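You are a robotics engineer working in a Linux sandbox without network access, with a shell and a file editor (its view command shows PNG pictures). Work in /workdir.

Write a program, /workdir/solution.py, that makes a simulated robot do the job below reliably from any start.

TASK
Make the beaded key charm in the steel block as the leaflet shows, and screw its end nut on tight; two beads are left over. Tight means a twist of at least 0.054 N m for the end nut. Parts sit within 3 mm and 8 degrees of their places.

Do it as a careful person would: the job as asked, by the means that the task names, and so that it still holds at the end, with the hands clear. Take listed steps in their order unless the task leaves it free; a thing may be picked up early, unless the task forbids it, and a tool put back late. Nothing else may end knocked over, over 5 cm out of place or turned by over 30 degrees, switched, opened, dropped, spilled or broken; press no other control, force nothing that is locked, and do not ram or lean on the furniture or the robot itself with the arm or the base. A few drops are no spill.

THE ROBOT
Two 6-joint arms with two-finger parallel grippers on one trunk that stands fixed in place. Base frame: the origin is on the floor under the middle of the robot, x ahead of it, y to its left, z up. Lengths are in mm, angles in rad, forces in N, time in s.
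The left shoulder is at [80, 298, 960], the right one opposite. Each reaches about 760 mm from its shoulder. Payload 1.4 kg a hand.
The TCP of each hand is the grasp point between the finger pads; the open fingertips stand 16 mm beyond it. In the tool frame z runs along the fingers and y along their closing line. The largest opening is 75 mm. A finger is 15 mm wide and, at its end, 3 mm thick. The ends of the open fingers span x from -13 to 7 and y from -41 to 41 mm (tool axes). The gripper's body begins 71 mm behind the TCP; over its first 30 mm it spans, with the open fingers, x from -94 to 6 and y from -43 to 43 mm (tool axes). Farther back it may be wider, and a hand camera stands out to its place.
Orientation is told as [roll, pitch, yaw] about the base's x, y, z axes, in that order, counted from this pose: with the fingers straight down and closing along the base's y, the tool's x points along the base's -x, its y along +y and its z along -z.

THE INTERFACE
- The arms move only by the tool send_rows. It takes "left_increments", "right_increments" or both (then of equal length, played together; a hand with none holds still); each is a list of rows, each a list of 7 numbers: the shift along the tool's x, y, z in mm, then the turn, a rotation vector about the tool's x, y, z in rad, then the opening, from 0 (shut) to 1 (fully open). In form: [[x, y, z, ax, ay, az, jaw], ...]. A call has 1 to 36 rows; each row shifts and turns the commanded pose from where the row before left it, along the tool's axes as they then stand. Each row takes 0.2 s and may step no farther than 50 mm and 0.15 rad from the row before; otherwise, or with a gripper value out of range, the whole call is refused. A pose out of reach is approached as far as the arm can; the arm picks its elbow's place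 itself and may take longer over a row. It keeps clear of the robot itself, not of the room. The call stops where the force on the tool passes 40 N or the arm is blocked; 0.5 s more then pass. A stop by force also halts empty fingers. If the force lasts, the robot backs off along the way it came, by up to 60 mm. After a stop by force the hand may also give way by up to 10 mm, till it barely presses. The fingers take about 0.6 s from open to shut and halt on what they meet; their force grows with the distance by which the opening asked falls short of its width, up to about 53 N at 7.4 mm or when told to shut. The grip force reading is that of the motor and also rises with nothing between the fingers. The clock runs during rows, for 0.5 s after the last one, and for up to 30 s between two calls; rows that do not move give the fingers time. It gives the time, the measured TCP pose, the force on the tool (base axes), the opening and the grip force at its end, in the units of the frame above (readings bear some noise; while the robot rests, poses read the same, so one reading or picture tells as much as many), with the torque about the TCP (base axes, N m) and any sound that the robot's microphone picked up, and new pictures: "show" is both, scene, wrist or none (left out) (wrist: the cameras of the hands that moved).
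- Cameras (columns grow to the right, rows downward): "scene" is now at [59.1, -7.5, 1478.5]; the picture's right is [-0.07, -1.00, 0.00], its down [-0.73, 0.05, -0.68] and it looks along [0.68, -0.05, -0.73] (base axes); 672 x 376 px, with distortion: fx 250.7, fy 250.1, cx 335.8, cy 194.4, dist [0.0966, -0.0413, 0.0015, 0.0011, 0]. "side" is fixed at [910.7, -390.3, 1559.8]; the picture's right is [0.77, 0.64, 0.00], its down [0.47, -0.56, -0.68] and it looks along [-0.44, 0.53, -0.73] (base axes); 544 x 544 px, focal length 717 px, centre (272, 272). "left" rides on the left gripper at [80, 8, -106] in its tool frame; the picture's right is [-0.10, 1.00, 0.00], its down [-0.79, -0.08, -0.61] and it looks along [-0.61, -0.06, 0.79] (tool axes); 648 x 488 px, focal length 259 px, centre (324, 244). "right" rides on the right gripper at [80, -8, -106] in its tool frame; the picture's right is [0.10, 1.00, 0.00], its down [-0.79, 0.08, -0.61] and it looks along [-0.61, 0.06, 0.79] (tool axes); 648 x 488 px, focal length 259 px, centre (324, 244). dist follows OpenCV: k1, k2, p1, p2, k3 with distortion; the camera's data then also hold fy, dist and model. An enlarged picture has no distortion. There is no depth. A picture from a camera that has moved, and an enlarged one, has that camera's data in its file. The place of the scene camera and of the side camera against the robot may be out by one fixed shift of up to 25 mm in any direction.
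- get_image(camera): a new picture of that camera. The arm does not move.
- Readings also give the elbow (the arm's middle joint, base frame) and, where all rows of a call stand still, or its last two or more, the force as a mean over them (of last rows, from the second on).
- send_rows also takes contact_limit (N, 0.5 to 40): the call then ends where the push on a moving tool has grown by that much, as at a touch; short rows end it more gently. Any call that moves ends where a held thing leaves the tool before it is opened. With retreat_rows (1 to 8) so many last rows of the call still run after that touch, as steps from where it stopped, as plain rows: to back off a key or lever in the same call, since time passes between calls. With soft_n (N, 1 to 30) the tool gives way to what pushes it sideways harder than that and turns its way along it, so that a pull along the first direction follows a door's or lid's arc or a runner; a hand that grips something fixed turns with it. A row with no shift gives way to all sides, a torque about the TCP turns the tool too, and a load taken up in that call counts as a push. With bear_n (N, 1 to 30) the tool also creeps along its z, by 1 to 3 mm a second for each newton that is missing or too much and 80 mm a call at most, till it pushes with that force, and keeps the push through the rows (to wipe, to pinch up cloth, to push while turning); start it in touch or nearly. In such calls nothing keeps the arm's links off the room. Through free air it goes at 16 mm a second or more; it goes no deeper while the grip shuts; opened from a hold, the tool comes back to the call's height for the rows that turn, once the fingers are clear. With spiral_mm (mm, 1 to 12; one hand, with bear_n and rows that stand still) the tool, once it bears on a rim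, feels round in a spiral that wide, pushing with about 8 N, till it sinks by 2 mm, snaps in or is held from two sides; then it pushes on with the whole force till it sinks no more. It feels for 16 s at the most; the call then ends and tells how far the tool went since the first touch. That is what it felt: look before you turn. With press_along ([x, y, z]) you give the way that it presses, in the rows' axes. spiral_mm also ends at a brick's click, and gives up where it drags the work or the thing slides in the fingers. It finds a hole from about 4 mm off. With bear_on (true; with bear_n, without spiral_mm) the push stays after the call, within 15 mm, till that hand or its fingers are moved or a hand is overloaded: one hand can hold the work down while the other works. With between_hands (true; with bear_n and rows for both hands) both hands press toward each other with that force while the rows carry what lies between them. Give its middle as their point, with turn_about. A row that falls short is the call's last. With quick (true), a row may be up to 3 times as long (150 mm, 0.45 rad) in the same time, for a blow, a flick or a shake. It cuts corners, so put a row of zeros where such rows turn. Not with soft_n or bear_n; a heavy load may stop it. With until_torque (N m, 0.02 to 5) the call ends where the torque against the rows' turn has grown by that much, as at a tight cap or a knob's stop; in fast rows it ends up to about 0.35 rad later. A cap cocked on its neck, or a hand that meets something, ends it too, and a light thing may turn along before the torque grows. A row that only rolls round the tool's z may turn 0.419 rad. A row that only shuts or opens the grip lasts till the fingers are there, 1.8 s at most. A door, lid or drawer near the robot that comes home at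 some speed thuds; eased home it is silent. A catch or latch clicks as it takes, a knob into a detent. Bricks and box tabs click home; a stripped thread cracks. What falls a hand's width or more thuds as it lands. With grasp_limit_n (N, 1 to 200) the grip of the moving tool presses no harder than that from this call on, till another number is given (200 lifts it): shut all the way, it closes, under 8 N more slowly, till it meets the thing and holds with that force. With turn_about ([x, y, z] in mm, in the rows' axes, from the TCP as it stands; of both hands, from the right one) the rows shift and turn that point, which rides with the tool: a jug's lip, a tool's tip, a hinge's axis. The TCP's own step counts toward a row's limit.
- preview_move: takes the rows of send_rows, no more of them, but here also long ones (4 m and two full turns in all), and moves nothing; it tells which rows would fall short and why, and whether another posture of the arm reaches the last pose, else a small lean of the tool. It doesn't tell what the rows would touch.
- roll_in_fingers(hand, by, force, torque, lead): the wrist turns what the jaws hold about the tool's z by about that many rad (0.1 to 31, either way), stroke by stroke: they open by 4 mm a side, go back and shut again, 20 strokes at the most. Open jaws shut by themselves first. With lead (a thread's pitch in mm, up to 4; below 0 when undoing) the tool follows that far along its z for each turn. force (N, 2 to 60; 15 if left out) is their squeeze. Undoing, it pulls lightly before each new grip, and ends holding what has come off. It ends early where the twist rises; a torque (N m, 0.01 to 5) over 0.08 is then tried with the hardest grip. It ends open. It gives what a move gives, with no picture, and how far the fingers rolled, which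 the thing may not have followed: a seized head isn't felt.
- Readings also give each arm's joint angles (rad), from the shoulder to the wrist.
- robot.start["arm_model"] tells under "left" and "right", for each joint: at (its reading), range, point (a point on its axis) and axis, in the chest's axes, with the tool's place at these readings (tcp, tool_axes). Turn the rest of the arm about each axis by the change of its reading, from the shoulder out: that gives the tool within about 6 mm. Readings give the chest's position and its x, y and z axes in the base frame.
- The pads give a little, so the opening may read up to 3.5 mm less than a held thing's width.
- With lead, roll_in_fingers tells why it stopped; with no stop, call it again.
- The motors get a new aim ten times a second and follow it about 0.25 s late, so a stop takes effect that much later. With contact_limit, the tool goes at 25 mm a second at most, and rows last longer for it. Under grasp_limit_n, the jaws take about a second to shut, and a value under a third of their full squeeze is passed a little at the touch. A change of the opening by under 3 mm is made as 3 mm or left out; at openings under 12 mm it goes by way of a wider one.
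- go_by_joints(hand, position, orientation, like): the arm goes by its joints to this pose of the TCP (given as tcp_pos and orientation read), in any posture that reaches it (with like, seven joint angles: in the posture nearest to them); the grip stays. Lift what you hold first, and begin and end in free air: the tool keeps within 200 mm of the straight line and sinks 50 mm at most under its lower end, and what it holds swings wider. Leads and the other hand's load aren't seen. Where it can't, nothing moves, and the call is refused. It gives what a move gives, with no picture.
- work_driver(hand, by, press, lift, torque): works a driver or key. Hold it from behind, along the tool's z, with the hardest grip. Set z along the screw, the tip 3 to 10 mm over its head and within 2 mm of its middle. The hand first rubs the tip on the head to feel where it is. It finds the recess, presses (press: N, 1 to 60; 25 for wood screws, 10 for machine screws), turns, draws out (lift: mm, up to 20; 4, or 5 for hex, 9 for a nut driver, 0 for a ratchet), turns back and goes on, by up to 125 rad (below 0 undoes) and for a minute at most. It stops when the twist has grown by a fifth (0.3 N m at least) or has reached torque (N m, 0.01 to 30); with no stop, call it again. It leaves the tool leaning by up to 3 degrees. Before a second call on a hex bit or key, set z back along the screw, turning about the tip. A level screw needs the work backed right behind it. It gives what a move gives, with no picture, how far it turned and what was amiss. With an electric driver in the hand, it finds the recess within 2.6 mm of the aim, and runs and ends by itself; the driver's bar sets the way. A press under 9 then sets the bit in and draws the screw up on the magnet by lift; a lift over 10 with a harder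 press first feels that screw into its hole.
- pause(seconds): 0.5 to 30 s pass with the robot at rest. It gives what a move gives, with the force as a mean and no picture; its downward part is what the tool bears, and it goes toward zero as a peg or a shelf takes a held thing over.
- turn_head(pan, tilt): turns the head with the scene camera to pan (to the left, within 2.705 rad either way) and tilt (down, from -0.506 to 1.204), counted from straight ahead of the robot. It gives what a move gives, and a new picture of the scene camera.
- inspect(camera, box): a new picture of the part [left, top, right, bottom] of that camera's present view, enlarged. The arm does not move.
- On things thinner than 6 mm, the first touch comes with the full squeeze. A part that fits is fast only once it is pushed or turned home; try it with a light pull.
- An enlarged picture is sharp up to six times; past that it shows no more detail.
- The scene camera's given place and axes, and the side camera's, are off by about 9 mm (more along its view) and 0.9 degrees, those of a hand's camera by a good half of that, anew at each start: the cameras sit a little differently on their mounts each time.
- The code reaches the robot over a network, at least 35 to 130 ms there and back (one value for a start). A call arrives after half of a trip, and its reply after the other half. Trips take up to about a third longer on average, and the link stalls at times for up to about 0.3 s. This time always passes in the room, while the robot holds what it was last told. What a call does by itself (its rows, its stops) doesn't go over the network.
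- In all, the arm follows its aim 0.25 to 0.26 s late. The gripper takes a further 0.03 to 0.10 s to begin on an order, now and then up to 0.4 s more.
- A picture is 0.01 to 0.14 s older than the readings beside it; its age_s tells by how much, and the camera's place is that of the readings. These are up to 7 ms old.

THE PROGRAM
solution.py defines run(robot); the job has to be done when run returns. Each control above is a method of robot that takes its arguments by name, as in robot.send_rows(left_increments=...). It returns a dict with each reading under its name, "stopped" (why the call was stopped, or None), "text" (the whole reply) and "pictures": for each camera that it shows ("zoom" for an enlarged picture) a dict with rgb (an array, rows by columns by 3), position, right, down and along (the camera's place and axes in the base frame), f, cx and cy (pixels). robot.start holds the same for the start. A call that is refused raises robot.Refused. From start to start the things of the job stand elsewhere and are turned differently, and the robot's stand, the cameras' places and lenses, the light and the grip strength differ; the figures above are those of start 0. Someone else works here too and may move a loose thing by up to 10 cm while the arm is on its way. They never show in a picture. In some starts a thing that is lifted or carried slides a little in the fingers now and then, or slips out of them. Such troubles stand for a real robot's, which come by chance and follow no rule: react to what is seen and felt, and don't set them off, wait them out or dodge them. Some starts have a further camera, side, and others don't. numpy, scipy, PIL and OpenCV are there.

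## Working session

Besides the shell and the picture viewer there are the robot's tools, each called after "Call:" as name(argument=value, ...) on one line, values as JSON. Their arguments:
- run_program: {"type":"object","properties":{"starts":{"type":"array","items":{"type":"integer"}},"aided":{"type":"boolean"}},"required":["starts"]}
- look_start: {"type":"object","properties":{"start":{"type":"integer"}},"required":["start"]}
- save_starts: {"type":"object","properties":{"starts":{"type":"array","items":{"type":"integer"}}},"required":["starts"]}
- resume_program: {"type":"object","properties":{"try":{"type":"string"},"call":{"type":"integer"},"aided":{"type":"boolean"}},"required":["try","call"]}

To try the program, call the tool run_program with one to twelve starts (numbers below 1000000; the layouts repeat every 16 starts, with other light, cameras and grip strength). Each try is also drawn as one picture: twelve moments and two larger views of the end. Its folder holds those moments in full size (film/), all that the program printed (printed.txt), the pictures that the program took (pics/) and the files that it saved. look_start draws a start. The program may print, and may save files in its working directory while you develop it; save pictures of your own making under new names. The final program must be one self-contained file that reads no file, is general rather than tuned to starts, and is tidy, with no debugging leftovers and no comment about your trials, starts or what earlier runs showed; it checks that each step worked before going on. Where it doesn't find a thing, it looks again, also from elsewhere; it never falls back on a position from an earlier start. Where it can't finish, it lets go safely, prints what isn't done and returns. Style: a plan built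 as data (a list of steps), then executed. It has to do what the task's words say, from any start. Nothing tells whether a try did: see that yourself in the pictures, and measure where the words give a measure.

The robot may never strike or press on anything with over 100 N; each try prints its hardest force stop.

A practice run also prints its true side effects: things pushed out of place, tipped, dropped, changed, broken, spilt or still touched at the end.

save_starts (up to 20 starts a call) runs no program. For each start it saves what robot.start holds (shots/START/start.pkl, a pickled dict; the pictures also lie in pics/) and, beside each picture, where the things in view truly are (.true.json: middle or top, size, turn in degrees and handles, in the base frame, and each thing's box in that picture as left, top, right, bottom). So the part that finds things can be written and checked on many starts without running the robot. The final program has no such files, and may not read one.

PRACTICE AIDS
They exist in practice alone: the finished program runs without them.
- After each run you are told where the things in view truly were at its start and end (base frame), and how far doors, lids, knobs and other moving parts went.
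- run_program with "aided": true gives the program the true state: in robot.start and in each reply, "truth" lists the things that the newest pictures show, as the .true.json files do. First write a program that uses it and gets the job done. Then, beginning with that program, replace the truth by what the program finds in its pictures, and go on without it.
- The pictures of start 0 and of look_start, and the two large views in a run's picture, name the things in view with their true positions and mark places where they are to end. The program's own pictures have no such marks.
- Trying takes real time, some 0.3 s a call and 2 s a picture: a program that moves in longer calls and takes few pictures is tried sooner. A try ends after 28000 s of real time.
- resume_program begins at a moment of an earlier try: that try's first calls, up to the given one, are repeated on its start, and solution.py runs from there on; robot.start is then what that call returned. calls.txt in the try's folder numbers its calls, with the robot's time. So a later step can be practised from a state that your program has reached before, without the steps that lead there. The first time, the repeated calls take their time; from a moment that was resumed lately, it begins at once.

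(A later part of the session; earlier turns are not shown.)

```bash
cd /workdir; cat src/10_geometry.py src/20_vision.py
```

```text
"""Makes the beaded key charm: bar into the block, seven beads onto it, end nut screwed tight.

The head camera finds the things. Each arm's true geometry is then measured against the block and
the boards. Every part is measured again from close by before it is taken, and once more in the
fingers, by both hand cameras, before it is put in its place. Lengths are in mm.
"""
from dataclasses import dataclass, field
from functools import cached_property, lru_cache

import cv2
import numpy as np
from numpy.lib.stride_tricks import sliding_window_view
from scipy.optimize import linear_sum_assignment
from scipy.spatial.distance import cdist
from scipy.spatial.transform import Rotation

# ---------------------------------------------------------------------------------- geometry

EYE = np.eye(3)
UP = EYE[2]
DOWNWARD = np.diag([-1.0, 1.0, -1.0])
TABLE = 740.0
rad = np.radians


class Trouble(Exception):
    """A step did not work; it may work when it is tried afresh."""


def norm(v):
    return np.linalg.norm(v, axis=-1)


def unit(v):
    return v / np.maximum(norm(v), 1e-9)[..., None]


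def dot(a, b):
    return (a * b).sum(-1)


def rotate(R, v):
    return np.einsum('...ij,...j->...i', R, v)


def about(axis, angle):
    """Turns about the x (0), y (1) or z (2) axis, by one angle or by an array of them."""
    R = np.zeros(np.shape(angle) + (3, 3))
    i, j = (axis + 1) % 3, (axis + 2) % 3
    R[..., axis, axis] = 1
    R[..., i, i] = R[..., j, j] = np.cos(angle)
    R[..., j, i] = np.sin(angle)
    R[..., i, j] = -R[..., j, i]
    return R


def turn(vector):
    return Rotation.from_rotvec(vector).as_matrix()


def turn_of(R):
    return Rotation.from_matrix(R).as_rotvec()


def swing(a, b):
    """The shortest turn that takes the direction a to the direction b."""
    axis = np.cross(a, b)
    return turn(unit(axis) * np.arctan2(norm(axis), dot(a, b))[..., None])


def degrees_between(a, b):
    return np.degrees(np.arccos(np.clip(dot(unit(a), unit(b)), -1, 1)))


def heading(v):
    return np.arctan2(v[..., 1], v[..., 0])


def hand(yaw, lean, roll=0.0):
    """Tool axes for fingers that lean out of the vertical toward the heading yaw (all in rad)."""
    return about(2, yaw) @ about(1, -np.asarray(lean)) @ about(0, roll) @ DOWNWARD


def grid(*ranges):
    """All combinations of the ranges, as one flat array for each."""
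    return [g.ravel() for g in np.meshgrid(*ranges, indexing='ij')]


class Pose:
    """A rigid frame, or an array of them: place p and axes R."""

    def __init__(self, p, R=EYE):
        p, R = np.asarray(p, float), np.asarray(R, float)
        count = np.broadcast_shapes(p.shape[:-1], R.shape[:-2])
        self.p, self.R = np.broadcast_to(p, count + (3,)), np.broadcast_to(R, count + (3, 3))

    def __matmul__(self, other):
        return Pose(self.p + rotate(self.R, other.p), self.R @ other.R)

    def __getitem__(self, index):
        return Pose(self.p[index], self.R[index])

    def __len__(self):
        return len(self.p)

    @property
    def z(self):
        return self.R[..., 2]

    def inverse(self):
        back = np.swapaxes(self.R, -1, -2)
        return Pose(-rotate(back, self.p), back)

    def at(self, point):
        return self.p + rotate(self.R, np.asarray(point, float))

    def place(self, points):
        return self.p[..., None, :] + points @ np.swapaxes(self.R, -1, -2)

    def local(self, points):
        return (points - self.p) @ self.R

    def moved(self, shift):
        return Pose(self.p + shift, self.R)

    def turned(self, R, centre):
        return Pose(centre + rotate(R, self.p - centre), R @ self.R)

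    def nudged(self, step):
        """Shifted by step[:3] and turned by step[3:], both in the frame's own axes."""
        return self @ Pose(step[:3], turn(step[3:]))

    def toward(self, other, share):
        return Pose(self.p + share * (other.p - self.p), self.R @ turn(share * turn_of(self.R.T @ other.R)))


# ---------------------------------------------------------------------------------- the arms

SIDES = {'left': 1, 'right': -1}
SHOULDER, UPPER_ARM, FOREARM, WRIST = 20.0, 264.0, np.array([245.0, 0, 60]), 74.0
FLANGE_TO_TCP = np.array([-44.0, 0, -166.3])
JOINT_LOW = np.array([-2.0, -1.536, -1.536, -3.107, -1.536, -2.059])
JOINT_HIGH = np.array([2.0, 2.059, 1.3, -0.035, 1.536, 2.059])
FULL_OPENING = 75.0


def arm_base(side):
    return np.array([60.0, 300.0 * SIDES[side], 960.0])


def arm_chain(side, q):
    """Shoulder, elbow, both wrist joints and the tool's pose at the joint angles q."""
    R = about(2, q[..., 0])
    points = [arm_base(side) + SHOULDER * R[..., 0]]
    for joint, link in ((1, UPPER_ARM * UP), (2, FOREARM), (3, -WRIST * UP)):
        R = R @ about(1, q[..., joint])
        points.append(points[-1] + R @ link)
    R = R @ about(0, q[..., 4]) @ about(2, q[..., 5])
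    return points, Pose(points[-1] + R @ FLANGE_TO_TCP, R @ DOWNWARD)


def tool_at(side, q):
    return arm_chain(side, q)[1]


def joints_for(side, tool):
    """Joint angles, elbow up, that put the tool at a pose; nan where it is out of reach."""
    wrist = tool.at(FLANGE_TO_TCP) - arm_base(side)
    yaw = heading(wrist)
    M = about(2, -yaw) @ tool.R @ DOWNWARD
    pitch = np.arctan2(M[..., 0, 2], M[..., 2, 2])
    out = norm(wrist[..., :2]) - SHOULDER + WRIST * np.sin(pitch)
    rise = wrist[..., 2] + WRIST * np.cos(pitch)
    forearm = norm(FOREARM)
    cosine = (out ** 2 + rise ** 2 - UPPER_ARM ** 2 - forearm ** 2) / (2 * UPPER_ARM * forearm)
    bend = np.arccos(np.where(np.abs(cosine) <= 1, cosine, np.nan))
    shoulder = np.arctan2(out, rise) - np.arctan2(forearm * np.sin(bend), UPPER_ARM + forearm * np.cos(bend))
    elbow = bend - np.arctan2(FOREARM[0], FOREARM[2])
    return np.stack([yaw, shoulder, elbow, pitch - shoulder - elbow, np.arcsin(np.clip(-M[..., 1, 2], -1, 1)),
                     np.arctan2(M[..., 1, 0], M[..., 1, 1])], -1)


def joint_room(q):
    """How far, in rad, the tightest joint is from its limit or the elbow from being stretched."""
    low = np.where(np.arange(6) == 2, -1.05, JOINT_LOW)
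    return np.nan_to_num(np.minimum(q - low, JOINT_HIGH - q).min(-1), nan=-1.0)


@dataclass
class Calibration:
    """How an arm truly stands against what its readings tell, and where its camera (eye) sits on the tool."""
    side: str
    eye: Pose
    errors: np.ndarray = field(default_factory=lambda: np.zeros(17))
    SPREAD = np.r_[rad([1, 1, 1, 3, 3, 3]), 10, 10, 10, rad([0.6, 0.6]), 2.5, 2.5, 2.5, rad([0.5, 0.5, 0.5])]

    def __post_init__(self):
        self.offsets, shift, tilt, slip, twist = np.split(self.errors, [6, 9, 11, 14])
        self.base = Pose(shift).turned(turn([*tilt, 0]), arm_base(self.side))
        self.twist = Pose(slip, turn(twist))

    def tool(self, q):
        return self.base @ tool_at(self.side, q + self.offsets) @ self.twist

    def joints(self, tool):
        return joints_for(self.side, self.base.inverse() @ tool @ self.twist.inverse()) - self.offsets

    def camera(self, q):
        return self.tool(q) @ self.eye


# ---------------------------------------------------------------------------------- pictures

CHANNELS = np.array([[1 / 3, 1 / 3, 1 / 3], [0.7, -0.7, 0], [0.35, 0.35, -0.7]], np.float32)
DIRECTIONS = 24
FAINT = 0.06


def sample(image, uv):
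    """The image between its pixels; zero outside it."""
    shape = uv.shape[:-1] + image.shape[2:]
    if not uv.size:
        return np.zeros(shape)
    return cv2.remap(image, uv.reshape(len(uv), -1, 2).astype(np.float32), None, cv2.INTER_LINEAR).reshape(shape)


def camera_pose(picture):
    axes = np.array([picture['right'], picture['down'], picture['along']], float).T
    left, _, right = np.linalg.svd(axes)
    return Pose(picture['position'], left @ right)


class View:
    """A picture without distortion, the pose of its camera, and which of its pixels are of use."""

    def __init__(self, rgb, pose, f, centre, free=None):
        self.rgb, self.pose, self.f, self.centre = rgb, pose, f, np.asarray(centre, float)
        self.free = np.ones(rgb.shape[:2], np.float32) if free is None else free

    @classmethod
    def of(cls, picture, pose):
        return cls(picture['rgb'].astype(np.float32), pose, picture['f'], [picture['cx'] - 0.5, picture['cy'] - 0.5])

    def project(self, points):
        local = self.pose.local(points)
        return self.centre + self.f * local[..., :2] / np.maximum(local[..., 2:], 1)

    def ray(self, uv):
        flat = (uv - self.centre) / self.f
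        return np.concatenate([flat, np.ones_like(flat[..., :1])], -1) @ self.pose.R.T

    def on_level(self, uv, height):
        ray = self.ray(uv)
        return self.pose.p + ray * ((height - self.pose.p[2]) / np.minimum(ray[..., 2], -1e-3))[..., None]

    def scale(self, point):
        """Pixels to the mm at that point."""
        return self.f / max(self.pose.local(point)[2], 1.0)

    def shows(self, points):
        return sample(self.free, self.project(np.reshape(points, (-1, 3)))) > 0.5

    def cover(self, solids, margin):
        """Gives up the pixels that these convex things, grown by a margin in mm, take."""
        for solid in solids:
            solid = solid[self.pose.local(solid)[:, 2] > 5]
            if len(solid) > 2:
                outline = cv2.convexHull(np.round(self.project(solid)).astype(np.int32))
                cv2.fillConvexPoly(self.free, outline, 0)
                cv2.polylines(self.free, [outline], True, 0, int(2 * margin * self.scale(solid.mean(0))) + 1)
        return self

    def patch(self, point, size, scale, R=None):
        """What the camera would show round a point if it faced it, or had the axes R; size in mm."""
        R = swing(self.pose.z, unit(point - self.pose.p)) @ self.pose.R if R is None else R
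        pose = Pose(self.pose.p, R)
        local = pose.local(point)
        scale = min(scale, self.scale(point) * 1.3)
        width, height = (np.broadcast_to(size, 2) * scale).astype(int)
        out = View(np.zeros((height, width, 3), np.float32), pose, scale * local[2],
                   np.array([width, height]) / 2 - scale * local[:2])
        uv = self.project(pose.p + 100 * out.ray(np.stack(np.meshgrid(np.arange(width), np.arange(height)), -1)))
        blur = 0.4 * self.scale(point) / scale
        out.rgb = sample(cv2.GaussianBlur(self.rgb, (0, 0), blur) if blur > 0.5 else self.rgb, uv)
        out.free = (sample(self.free, uv) > 0.99).astype(np.float32)
        return out

    @cached_property
    def slopes(self):
        """The picture's gradients along u and v, scaled to the height of a step; and its brightness."""
        image = cv2.GaussianBlur(self.rgb @ CHANNELS.T, (0, 0), 0.8)
        usable = cv2.erode(self.free, np.ones((5, 5)))[..., None]
        du, dv = (0.4 * usable * cv2.Sobel(image, cv2.CV_32F, *order) for order in ((1, 0), (0, 1)))
        return du, dv, cv2.GaussianBlur(image[..., 0], (0, 0), 3) + 25

    @cached_property
    def evidence(self):
        """How much each pixel speaks for an edge: [any or bright side known, direction, v, u]."""
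        du, dv, level = self.slopes
        total = np.sqrt(dot(du, du) + dot(dv, dv)) + 1e-6
        crest = cv2.dilate(total, np.ones((5, 5)))
        ridge = total / (crest + FAINT * level)
        maps = np.empty((2, DIRECTIONS) + total.shape, np.float32)
        for k in range(DIRECTIONS):
            angle = 2 * np.pi * k / DIRECTIONS
            across = du * float(np.cos(angle)) + dv * float(np.sin(angle))
            maps[0, k] = ridge * (norm(across) / total) ** 8
            maps[1, k] = maps[0, k] * np.sign(across[..., 0])
        return (maps - 0.2) * self.free


# ---------------------------------------------------------------------------------- shapes

@dataclass
class Edges:
    """Short pieces of edge. A sided one is brighter to its right; faces tell when it is in sight."""
    ends: np.ndarray
    weight: np.ndarray
    sided: np.ndarray
    faces: np.ndarray

    def __getitem__(self, index):
        return Edges(self.ends[index], self.weight[index], self.sided[index], self.faces[index])

    @staticmethod
    def along(path, faces, weight=1.0, sided=False, step=1.0):
        """The pieces of a path of points, between faces with these normals (one pair for each leg)."""
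        path = np.asarray(path, float)
        lengths = norm(np.diff(path, axis=0))
        marks = np.r_[0, np.cumsum(lengths)]
        at = np.linspace(0, marks[-1], max(int(marks[-1] / step), 1) + 1)
        points = np.stack([np.interp(at, marks, column) for column in path.T], -1)
        legs = np.searchsorted(marks, (at[1:] + at[:-1]) / 2) - 1
        return Edges(np.stack([points[:-1], points[1:]], 1), np.full(len(legs), weight), np.full(len(legs), sided),
                     np.broadcast_to(faces, (len(lengths), 2, 3))[legs])

    @staticmethod
    def joined(many):
        return Edges(*(np.concatenate([getattr(e, name) for e in many]) for name in ('ends', 'weight', 'sided', 'faces')))


@dataclass
class Shape:
    """What can be seen of a thing: the outlines of convex solids, stacked along z, and marks such as creases."""
    solids: list
    marks: list = field(default_factory=list)
    step: float = 1.0
    dark: bool = False

    @cached_property
    def all_marks(self):
        return Edges.joined(self.marks)

    @cached_property
    def points(self):
        return np.concatenate(self.solids or [self.all_marks.ends[:, 0]])

    def edges(self, view, pose):
        """The pieces in sight, with their middles and normals in the picture; the weight goes by length."""
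        eye, found, hulls = pose.local(view.pose.p), [], []
        for solid in self.solids:
            corners = view.project(pose.place(solid))
            order = cv2.convexHull(corners.astype(np.float32), returnPoints=False)[:, 0]
            hulls.append(corners[np.r_[order, order[0]]])
            found.append(Edges.along(solid[np.r_[order, order[0]]], UP, sided=self.dark, step=self.step))
        if self.marks:
            marks = self.all_marks
            found.append(marks[dot(marks.faces, unit(eye - marks.ends[:, :1])).min(1) > 0.12])
        edges = Edges.joined(found)
        uv = view.project(pose.place(edges.ends))
        for solid, hull in zip(self.solids, hulls) if len(hulls) > 1 else ():
            low, high, z = solid[:, 2].min(), solid[:, 2].max(), edges.ends[:, 0, 2]
            beyond = (z < low + 0.01) & (eye[2] > low) | (z > high - 0.01) & (eye[2] < high)
            inside = dot(uv.mean(1)[:, None] - hull[1:], unit(np.diff(hull, axis=0)[:, ::-1] * [1, -1])).max(1) < -1
            edges, uv = edges[~(beyond & inside)], uv[~(beyond & inside)]
        run = uv[:, 1] - uv[:, 0]
        edges.weight = edges.weight * norm(run) / view.scale(pose.p)
        return edges, uv.mean(1), unit(run[:, ::-1] * [1, -1])


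def ring(radius, z, sides=32):
    """A closed polygon about the z axis, clockwise from above; radius is that of its flats."""
    angle = -2 * np.pi * (np.arange(sides + 1) + 0.5) / sides
    reach = radius / np.cos(np.pi / sides) if sides < 16 else radius
    return np.stack([reach * np.cos(angle), reach * np.sin(angle), np.full(sides + 1, z)], -1)


def rectangle(length, width, z):
    return ring(0.5, z, 4) * [length, width, 1]


def prism(length, width, low, high):
    return np.concatenate([rectangle(length, width, low), rectangle(length, width, high)])


def lathe(profile, sides=32):
    return np.concatenate([ring(radius, z, sides) for radius, z in profile])


def creases(rings, weight, step=1.0):
    """The creases of a solid that is made of these rings, from the bottom up, and has flat ends."""
    rings = np.array(rings)
    walls = unit(np.cross(np.diff(rings, axis=0)[:, :-1], np.diff(rings, axis=1)[:-1]))
    caps = np.broadcast_to(UP, walls.shape[1:])[None]
    normals = np.concatenate([-caps, walls, caps])
    marks = [Edges.along(path, np.stack(normals[k:k + 2], 1), weight, step=step) for k, path in enumerate(rings)]
    if walls.shape[1] < 16:
        marks += [Edges.along(rings[:, k], walls[:, [k - 1, k]], weight, step=step) for k in range(walls.shape[1])]
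    return marks


def mouth(path, end, weight=1.5, step=0.7):
    """The rim of a dark opening in the upper (end 1) or lower (-1) face."""
    return Edges.along(path[::end], end * UP, weight, True, step)


# ---------------------------------------------------------------------------------- finding and fitting

def search(view, shape, poses, reach):
    """Slides the shape across the picture by up to reach mm, in each of the poses.

    Gives the best score for each, and the poses shifted to where they had it.
    """
    pixels = int(reach * view.scale(poses.p[0]))
    padded = np.pad(view.evidence, ((0, 0), (0, 0), (pixels + 1,) * 2, (pixels + 1,) * 2))
    windows = sliding_window_view(padded, (2 * pixels + 1,) * 2, axis=(2, 3))
    limit = np.array(windows.shape[3:1:-1]) - 1
    scores, shifts = np.zeros(len(poses)), np.zeros((len(poses), 3))
    for k in range(len(poses)):
        edges, uv, normal = shape.edges(view, poses[k])
        u, v = np.clip(np.round(uv).astype(int) + 1, 0, limit).T
        direction = np.round(heading(normal) * DIRECTIONS / (2 * np.pi)).astype(int) % DIRECTIONS
        total = np.tensordot(edges.weight.astype(np.float32), windows[edges.sided.astype(int), direction, v, u], 1)
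        _, scores[k], _, where = cv2.minMaxLoc(total)
        shifts[k, :2] = (np.array(where) - pixels) / view.scale(poses.p[k])
    return scores, poses.moved(shifts @ view.pose.R.T)


@dataclass
class Match:
    """Points of a shape and the picture's edges that they belong on."""
    view: View
    points: np.ndarray
    targets: np.ndarray
    normals: np.ndarray
    weight: np.ndarray
    length: float

    def misses(self, pose):
        return dot(self.view.project(pose.place(self.points)) - self.targets, self.normals)

    def support(self, pose):
        """The length of edge, in mm, that the picture bears out."""
        return (self.weight * np.exp(-0.5 * self.misses(pose) ** 2)).sum()


def match(view, shape, pose, reach):
    """For each piece of the shape's edges, the likeliest edge in the picture within reach pixels."""
    edges, uv, normal = shape.edges(view, pose)
    steps = np.arange(-reach - 1, reach + 1.1, 0.5)
    line = uv[:, None] + steps[:, None] * normal[:, None]
    du, dv, level = (sample(image, line) for image in view.slopes)
    across = du * normal[:, None, :1] + dv * normal[:, None, 1:]
    strength = norm(across)
    merit = strength / (strength + FAINT * level + 1e-6) * (strength ** 2 / (dot(du, du) + dot(dv, dv) + 1e-6)) ** 4
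    merit[edges.sided[:, None] & (across[..., 0] < 0)] = 0
    before, here, after = strength[:, :-2], strength[:, 1:-1], strength[:, 2:]
    merit = merit[:, 1:-1] * ((here >= before) & (here > after))
    best = np.arange(len(uv)), (merit * np.exp(-0.5 * (steps[1:-1] / reach) ** 2)).argmax(1)
    offset = steps[1:-1][best[1]] + 0.25 * ((after - before) / np.maximum(2 * here - before - after, 1e-6))[best]
    return Match(view, edges.ends.mean(1), uv + offset[:, None] * normal, normal, edges.weight * merit[best],
                 (edges.weight * sample(view.free, uv)).sum())


def solve(misses, weight, x, spread, noise, rounds=3):
    """Robust least squares in x, which is expected near 0 with the given spread."""
    for _ in range(rounds):
        error = misses(x)
        slope = np.stack([misses(x + 1e-4 * s * e) - error for s, e in zip(spread, np.eye(len(x)))], 1) / 1e-4
        step = np.zeros(len(x))
        for _ in range(4):
            trust = weight / (noise ** 2 + (error + slope @ step) ** 2)
            step = -np.linalg.solve(slope.T @ (trust[:, None] * slope) + np.eye(len(x)),
                                    slope.T @ (trust * error) + x / spread)
        x = x + step * spread
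    return x


def fit(sights, poses, spread, reaches=(6, 4, 2.5, 1.5)):
    """Draws shapes onto the edges of pictures. sights are pairs of view and shape; poses(x) has a pose for each."""
    spread = np.asarray(spread, float)
    x = np.zeros(len(spread))
    for reach in reaches:
        matches = [match(view, shape, pose, reach) for (view, shape), pose in zip(sights, poses(x))]
        weight = np.concatenate([m.weight / (4 * shape.step) for m, (_, shape) in zip(matches, sights)])
        x = solve(lambda x: np.concatenate([m.misses(pose) for m, pose in zip(matches, poses(x))]),
                  weight, x, spread, reach / 3, rounds=1)
    return x, matches


@dataclass
class Seen:
    """A thing as several views show it: its pose in each, and the share of its edges that each bears out."""
    views: list
    poses: Pose
    quality: np.ndarray
    score: float

    @property
    def sights(self):
        return unit(self.poses.p - np.array([view.pose.p for view in self.views]))


def observe(views, shape, guesses, reach, freedom=0.12, tries=4):
    """Finds a shape within reach mm of one of the guessed poses, turned alike in all views."""
    points = guesses[::max(len(guesses) // 20, 1)].place(shape.points).reshape(-1, 3)
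    middle = (points.min(0) + points.max(0)) / 2
    size = 2 * (norm(points - middle).max() + reach + 3)
    fine = [view.patch(middle, size, 6) for view in views]
    found = [search(view.patch(middle, size, 2.5), shape, guesses, reach) for view in fine]
    totals = sum(scores for scores, _ in found)
    results = []
    for _ in range(min(tries, len(guesses))):
        best = totals.argmax()
        totals[np.einsum('kij,ij->k', guesses.R, guesses.R[best]) > 1 + 2 * np.cos(2 * freedom)] -= 1e3
        start = Pose([poses.p[best] for _, poses in found], guesses.R[best])
        axes = np.array([view.pose.R for view in fine])

        def poses(x):
            return Pose(start.p + rotate(axes, x[3:].reshape(-1, 3)), turn(x[:3]) @ start.R)

        x, matches = fit([(view, shape) for view in fine], poses, np.r_[[freedom] * 3, [2, 2, 3] * len(views)])
        support = np.array([m.support(pose) for m, pose in zip(matches, poses(x))])
        length = np.array([m.length for m in matches])
        results.append(Seen(fine, poses(x), support / np.maximum(length, 20), (support - 0.2 * length).sum()))
    return max(results, key=lambda seen: seen.score)


def fuse(points, directions, along, across):
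    """The likeliest place, from points that are each known to within along in their direction and across else."""
    outer = directions[:, :, None] * directions[:, None, :]
    trust = outer / np.reshape(along, (-1, 1, 1)) ** 2 + (EYE - outer) / np.reshape(across, (-1, 1, 1)) ** 2
    return np.linalg.solve(trust.sum(0), rotate(trust, points).sum(0))


def triangulate(points, sights):
    """Where two lines of sight through these points cross as seen from above, and how high each is there."""
    ahead = np.linalg.solve(sights[:, :2].T * [1, -1], (points[1] - points[0])[:2])
    crossing = points + ahead[:, None] * sights
    return crossing[0, :2], crossing[:, 2]
```

```bash
cd /workdir; cat src/30_things.py src/40_survey.py src/50_calibration.py
```

```text
# ---------------------------------------------------------------------------------- the things of the job

BLOCK_SIZE, BOARD_SIZE = (80.0, 60.0, 28.0), (150.0, 130.0, 6.0)
SLOT = mouth(rectangle(17, 5, BLOCK_SIZE[2]), 1, 1.0, 2.0)
BLOCK = Shape([prism(*BLOCK_SIZE[:2], 0, BLOCK_SIZE[2])],
              creases([rectangle(*BLOCK_SIZE[:2], z) for z in (0, BLOCK_SIZE[2])], 1.0, 4.0) + [SLOT], 4.0)
BLOCK_TOP = Shape([rectangle(*BLOCK_SIZE)], [SLOT], 5.0)
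BOARD = Shape([prism(142, 122, BOARD_SIZE[2] - 1, BOARD_SIZE[2])], step=6.0, dark=True)


def on_table(x, y, yaw):
    return Pose([x, y, TABLE], about(2, yaw))


def slid(pose, step):
    """A pose shifted by step[:2] on the table and turned by step[2] about the vertical."""
    return Pose(pose.p + [step[0], step[1], 0], about(2, step[2]) @ pose.R)


def hole(end, height, sides=32):
    return mouth(ring(2.55 if sides > 6 else 2.3, end * (height / 2 - 0.8), sides), end)


def chamfered(radius, height, flat, band, sides=32):
    """A bead with a straight band round its middle and a chamfer from there to each flat end."""
    rings = [ring(r, z, sides) for r, z in ((flat, -height / 2), (radius, -band / 2), (radius, band / 2), (flat, height / 2))]
    return Shape([np.concatenate(rings)], creases(rings, 0.6) + [hole(end, height, sides) for end in (1, -1)])


def ball(radius, height):
    angles = np.linspace(-1, 1, 11) * np.arcsin(height / 2 / radius)
    return Shape([lathe(radius * np.stack([np.cos(angles), np.sin(angles)], 1))], [hole(end, height) for end in (1, -1)])


def directions(step, limit):
    """Evenly spread directions, up to limit degrees from the vertical."""
    return np.array([hand(yaw, rad(tilt))[:, 2] * -1 for tilt in np.arange(0, limit + 1, step)
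                     for yaw in np.linspace(0, 2 * np.pi, max(1, round(360 / step * np.sin(rad(tilt)))), endpoint=False)])


@dataclass(eq=False)
class Kind:
    """A kind of part. Its z axis is the one that runs up the rod; width is what the fingers close on."""
    name: str
    shape: Shape
    width: float
    height: float
    colour: tuple
    ball: bool = False
    faceted: bool = False
    one_way: bool = False

    @property
    def points(self):
        return self.shape.points

    @property
    def thinnest(self):
        return min(self.width, self.height)

    @cached_property
    def turns(self):
        """All ways in which it may be turned, as far as they look different."""
        axes = swing(UP, unit(directions(12.85, 180 if self.one_way else 90) + [1e-6, 0, 0]))
        return (axes[:, None] @ about(2, rad(np.arange(0, 60, 15) if self.faceted else [0]))).reshape(-1, 3, 3)


NUT_PROFILE = [(5, -7.5), (7, -6.2), (8, -3.6), (8, 2.5), (7, 5.3), (4.7, 6.8), (2.5, 7.5)]
BRASS = Kind('brass spacer bead', chamfered(8, 10, 6, 6), 15.5, 10, (0.17, -0.52, -0.25))
BIRCH = Kind('round birch bead', ball(10.5, 18), 20.5, 18, (0.15, -0.26, -0.15), ball=True)
TEAL = Kind('teal faceted bead', chamfered(10, 17, 6.5, 9, 6), 20, 17, (-0.82, 0.07, -0.55), faceted=True)
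WHITE = Kind('white disc bead', chamfered(12.5, 11, 10.5, 7), 24.5, 11, (-0.03, 0.02, 0.3))
RED = Kind('round red bead', ball(9.5, 16), 18.5, 16, (0.95, 0.05, -0.8), ball=True)
WALNUT = Kind('walnut barrel bead', chamfered(8, 20, 5.5, 15), 15.5, 20, (0.26, -0.15, -1.0))
BLUE = Kind('round blue bead', ball(10, 17), 19.5, 17, (-0.31, 0.58, -0.65), ball=True)
YELLOW = Kind('yellow faceted bead', chamfered(9, 15, 5.8, 8, 6), 18, 15, (0.21, -1.06, -0.35), faceted=True)
NUT = Kind('end nut', Shape([lathe(NUT_PROFILE)], [mouth(ring(2.2, -6.7), -1)]), 15.5, 15, (0, 0, -0.2), one_way=True)

ROD, TAB, COLLAR = 113.0, 15.7, 3.0
PITCH, THREAD_TURNS, NUT_STARTS = 0.7, 6, ROD + 4.8


def rod(low, high=ROD):
    """The bar's rod between two heights over the underside of its collar."""
    return lathe([(2, low), (2, high - 1), (1.2, high)], 16)


def bar_shape(length):
    """The bar's tab with its eye, its collar and so much of its rod."""
    tab = np.array([rectangle(width, 4, z) for width, z in ((10, -TAB), (16, 3 - TAB), (16, 0))])
    corners = [Edges.along(tab[:, k], np.sign(tab[0, k]) * EYE[:2]) for k in range(4)]
    eye = [Edges.along(ring(3.6, 2 * face)[:, [0, 2, 1]] - 8.3 * UP, face * EYE[1]) for face in (1, -1)]
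    collar = [ring(radius, z) for radius, z in ((8, 0), (8, COLLAR - 0.6), (7.4, COLLAR))]
    return Shape([np.concatenate(tab), np.concatenate(collar), rod(COLLAR, length)], corners + eye + creases(collar, 0.6))


def slot_rim(chamfer, facing):
    """The inner (facing -1) or outer (1) rim of the slot's mouth; it bounds the dark on the far or the near side."""
    path = rectangle(16.6 + 2 * chamfer, 4.7 + 2 * chamfer, chamfer - 0.4)
    return Edges.along(path, facing * unit(np.cross(UP, np.diff(path, axis=0)))[:, None], 1.0, True, 0.5)


BAR = Kind('charm bar', bar_shape(ROD), 4, ROD + TAB, (0, 0, 0), one_way=True)
BAR_FOOT = bar_shape(30)
STANDING_BAR = Shape(BAR.shape.solids[1:], step=2.0)
OPEN_SLOT = Shape([], [slot_rim(0, -1), slot_rim(0.4, 1)])
SEATED_BAR = Shape(BAR_FOOT.solids[1:])

BEADS = [BRASS, BIRCH, TEAL, WHITE, RED, WALNUT, BRASS]
CHARM = [BAR, *BEADS, NUT]
LEFT_OVER = [BLUE, YELLOW]


# ---------------------------------------------------------------------------------- the survey

PLAN_AXES = about(2, np.pi / 2) @ DOWNWARD


def find_flat(view, top, shape, height, middle, taken):
    """The pose of the block or a board, from its top face, in a picture of the table; None if not there."""
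    plan = view.patch(np.r_[middle[:2], TABLE + height], (1100, 700), 0.35, PLAN_AXES).cover(taken, 4)
    scores, poses = search(plan, top, Pose(np.r_[middle[:2], TABLE], about(2, rad(np.arange(0, 180, 4)))), 480)
    start = poses[scores.argmax()]
    sight = unit(start.p - view.pose.p)
    x, (found,) = fit([(view, shape)], lambda x: [slid(start, x).moved(x[3] * sight)], (5, 5, 0.1, 40), (5, 4, 2.5, 1.5))
    seen = found.support(slid(start, x).moved(x[3] * sight)) > 0.4 * found.length
    return (slid(start, x), found) if seen else None


def find_landmarks(view, middle):
    """The block and both boards: shape, pose and match of each. None unless all three are there."""
    found = []
    for top, shape, size in ((BOARD, BOARD, BOARD_SIZE), (BOARD, BOARD, BOARD_SIZE), (BLOCK_TOP, BLOCK, BLOCK_SIZE)):
        flat = find_flat(view, top, shape, size[2], middle, [f[1].place(prism(*BOARD_SIZE[:2], 0, 6)) for f in found])
        if flat is None:
            return None
        found.append((shape, *flat))
    return found[::-1]


LEAFLET_CORNERS = np.array([(40, 210, 130), (0, 210, 0), (0, -210, 0), (40, -210, 130)], float)
LEAFLET = Shape([], [Edges.along(LEAFLET_CORNERS, -EYE[0], 1.0, True, 6.0)], 6.0)


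def find_leaflet(view, block):
    """The pose of the middle of the leaflet's foot; None if no leaflet stands near."""
    middle = block.p + [200, 0, 0]
    plan = view.patch(middle + [100, 0, 0], (1000, 700), 0.6, PLAN_AXES)
    scores, poses = search(plan, LEAFLET, Pose(middle, about(2, rad(np.arange(-35, 36, 1.5)))), 160)
    start = poses[scores.argmax()]
    x, (found,) = fit([(view, LEAFLET)], lambda x: [slid(start, x)], (5, 5, 0.03), (4, 2.5))
    return slid(start, x) if found.weight.sum() > 0.3 * found.length else None


@dataclass
class Spot:
    """Something about as round and as large as a bead."""
    view: View
    place: np.ndarray
    roundness: float
    colour: np.ndarray


def colour_at(view, place, grey):
    """Redness, blueness and brightness round a place, against the colour grey of the table."""
    u, v = grid(*[np.linspace(-5, 5, 9) * view.scale(place)] * 2)
    red, green, blue = np.log((np.median(sample(view.rgb, view.project(place) + np.stack([u, v], 1)), 0) + 10) / (grey + 10))
    return np.array([red - green, blue - green, (red + green + blue) / 3])


def colour_misfit(kind, colour):
    """How unlike a kind a colour is; about 1 for the right kind."""
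    wanted = np.array(kind.colour)
    return norm((colour - wanted) / np.r_[0.07 + 0.17 * np.abs(wanted[:2]), 0.35])


def round_spots(view, grey):
    patch = view.patch(view.on_level(np.array(view.free.shape[::-1]) / 2, TABLE), 520, 1.0)
    evidence = np.pad(patch.evidence[0], ((0, 0), (16, 16), (16, 16)))
    height, width = patch.free.shape
    best = np.zeros((height, width), np.float32)
    for radius in np.arange(6.5, 14, 0.75):
        total = np.zeros_like(best)
        for k in range(DIRECTIONS):
            u, v = np.round(16 + radius * about(2, 2 * np.pi * k / DIRECTIONS)[:2, 0]).astype(int)
            total += evidence[k, v:v + height, u:u + width]
        best = np.maximum(best, total / DIRECTIONS)
    best = cv2.GaussianBlur(best, (0, 0), 0.8) * cv2.erode(patch.free, np.ones((13, 13)))
    v, u = np.nonzero((best == cv2.dilate(best, np.ones((15, 15)))) & (best > 0.07))
    places = patch.on_level(np.stack([u, v], 1), TABLE + 11)
    return [Spot(view, place, roundness, colour_at(view, place, grey)) for place, roundness in zip(places, best[v, u])]


def distinct(spots):
    kept = []
    for spot in sorted(spots, key=lambda s: -s.roundness):
        if all(norm(spot.place - other.place) > 12 for other in kept):
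            kept.append(spot)
    return kept[:30]


def find_standing_bar(spots):
    """The bar, from the spot that is its collar; None if it does not stand."""
    upright = swing(UP, directions(3, 9))
    found = [observe([s.view], STANDING_BAR, Pose(s.view.on_level(s.view.project(s.place), TABLE + 25) - COLLAR * UP, upright),
                     4, 0.02, 1) for s in spots if norm(s.colour[:2]) < 0.3]
    return max([seen for seen in found if seen.quality[0] > 0.3 and seen.score > 25], key=lambda s: s.score, default=None)


def identify(spots, kinds, ruled_out):
    """Which spot is which of the kinds: for each, how it is seen, or None."""
    cost, found = np.zeros((len(kinds), len(spots) + len(kinds))), {}
    for k, kind in enumerate(kinds):
        for s, spot in enumerate(spots):
            misfit = colour_misfit(kind, spot.colour)
            if misfit < 3.5 and not any(other is kind and norm(place - spot.place) < 15 for other, place in ruled_out):
                if (kind, s) not in found:
                    found[kind, s] = observe([spot.view], kind.shape, Pose(spot.place, kind.turns), 3, tries=2)
                cost[k, s] = min(0.05 * misfit ** 2 + 0.25 - found[kind, s].quality[0] - spot.roundness, 0)
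    return [found[kinds[k], s] if cost[k, s] < 0 else None for k, s in zip(*linear_sum_assignment(cost))]


# ---------------------------------------------------------------------------------- measuring the robot

FINGER_OUTLINE = np.array([(-31.5, 0, -19), (-17.5, -0.3, 0), (-5.6, 0, 16), (6, 0, 16), (6, 1.9, 15.9), (8, 6.4, -14.4),
                           (10, 14, -35)]) + [0, FULL_OPENING / 2, 0]
OPEN_FINGERS = Shape([], [Edges.along((FINGER_OUTLINE * [1, s, 1])[::s], unit(EYE[0] - UP), 1.0, True) for s in (1, -1)])
HEAD_SPREAD = np.array([15, 15, 22, 0.016, 0.016, 0.016])
LANDMARK_SPREAD = np.array([40, 40, 0.1])


def find_eye(pictures, given):
    """The camera's pose on the tool, from the open fingers, which stay dark in all of its pictures."""
    view = View.of({**pictures[0], 'rgb': np.max([p['rgb'] for p in pictures], 0)}, given)
    depths = Pose(np.arange(-16, 17, 4)[:, None] * unit(given.p))
    scores, poses = search(view.patch(np.zeros(3), (170, 100), 1.8), OPEN_FINGERS, depths, 16)
    start = poses[scores.argmax()]
    x, (found,) = fit([(view, OPEN_FINGERS)], lambda x: [start.nudged(x)], (4, 4, 4, 0.003, 0.001, 0.003), (4, 3, 2, 1.5))
    if found.support(start.nudged(x)) < 0.4 * found.length:
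        raise Trouble('the fingers are not made out in the pictures')
    return start.nudged(x).inverse() @ given


def beyond_fingers(picture, pose):
    """A whole picture of a hand's camera, without the part where the hand itself is."""
    view = View.of(picture, pose)
    view.free[205:, 120:550] = 0
    return view


def fit_landmarks(view, landmarks, reaches, start=Pose(np.zeros(3))):
    """Matches all landmarks in one picture; start is the motion that takes them to where it shows them."""
    def poses(x):
        moved = start @ view.pose.nudged(x[:6]) @ view.pose.inverse()
        return [moved @ slid(pose, x[6 + 3 * k:9 + 3 * k]) for k, (_, pose) in enumerate(landmarks)]

    spread = np.r_[10, 10, 10, 0.03, 0.03, 0.03, np.tile([1.0, 1.0, 0.005], len(landmarks))]
    x, matches = fit([(view, shape) for shape, _ in landmarks], poses, spread, reaches)
    return matches, np.array([m.support(pose) for m, pose in zip(matches, poses(x))])


def register(view, landmarks):
    """Matches the landmarks in a hand's picture whose pose is only roughly known."""
    block = landmarks[0][1]
    together = Shape([pose.place(shape.solids[0]) - block.p for shape, pose in landmarks], step=9.0, dark=True)
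    pitch, yaw, roll, ahead = grid(rad([-7, 0, 7]), rad([-7, 0, 7]), rad(np.arange(-9, 10, 3)), (-25, 0, 25))
    cameras = view.pose @ Pose(ahead[:, None] * UP, turn(np.stack([pitch, yaw, roll], 1)))
    coarse = view.patch(view.pose.at([0, -150, 300]), (760, 300), 0.45, view.pose.R)
    scores, poses = search(coarse, together, cameras @ view.pose.inverse() @ Pose(block.p), 30)
    tries = [fit_landmarks(view, landmarks, (7, 5, 3, 2, 1.5), poses[k] @ Pose(-block.p)) for k in np.argsort(-scores)[:5]]
    return max(tries, key=lambda t: t[1].sum())


@dataclass
class Sighting:
    """The landmarks as one picture shows them: from the head (side None), or from an arm at the joint angles q."""
    side: str
    q: np.ndarray
    given: Pose
    matches: list


def adjust(sightings, landmarks, arms):
    """The landmarks, the head camera's error and the arms' calibrations that agree best with all sightings."""
    sides = list(arms)
    sizes = np.cumsum([6, 3 * len(landmarks)] + [len(Calibration.SPREAD)] * len(sides))[:-1]

    def unpack(x):
        head, steps, *errors = np.split(x, sizes)
        placed = [(shape, slid(pose, step)) for (shape, pose), step in zip(landmarks, steps.reshape(-1, 3))]
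        return placed, head, {side: Calibration(side, arms[side].eye, e) for side, e in zip(sides, errors)}

    def misses(x):
        placed, head, fitted = unpack(x)
        found = []
        for s in sightings:
            back = (fitted[s.side].camera(s.q) if s.side else s.given.nudged(head)).inverse()
            found.append(np.concatenate([m.misses(m.view.pose @ back @ pose) for m, (_, pose) in zip(s.matches, placed)]))
        return found

    weights = [np.concatenate([m.weight for m in s.matches]) / 50 for s in sightings]
    spread = np.concatenate([HEAD_SPREAD, np.tile(LANDMARK_SPREAD, len(landmarks))] + [Calibration.SPREAD] * len(sides))
    x = np.zeros(len(spread))
    for noise in (20, 6, 2, 1, 1):
        x = solve(lambda x: np.concatenate(misses(x)), np.concatenate(weights), x, spread, noise, rounds=1)
    return *unpack(x), np.array([(w * (np.abs(m) < 1.5)).sum() for m, w in zip(misses(x), weights)])
```

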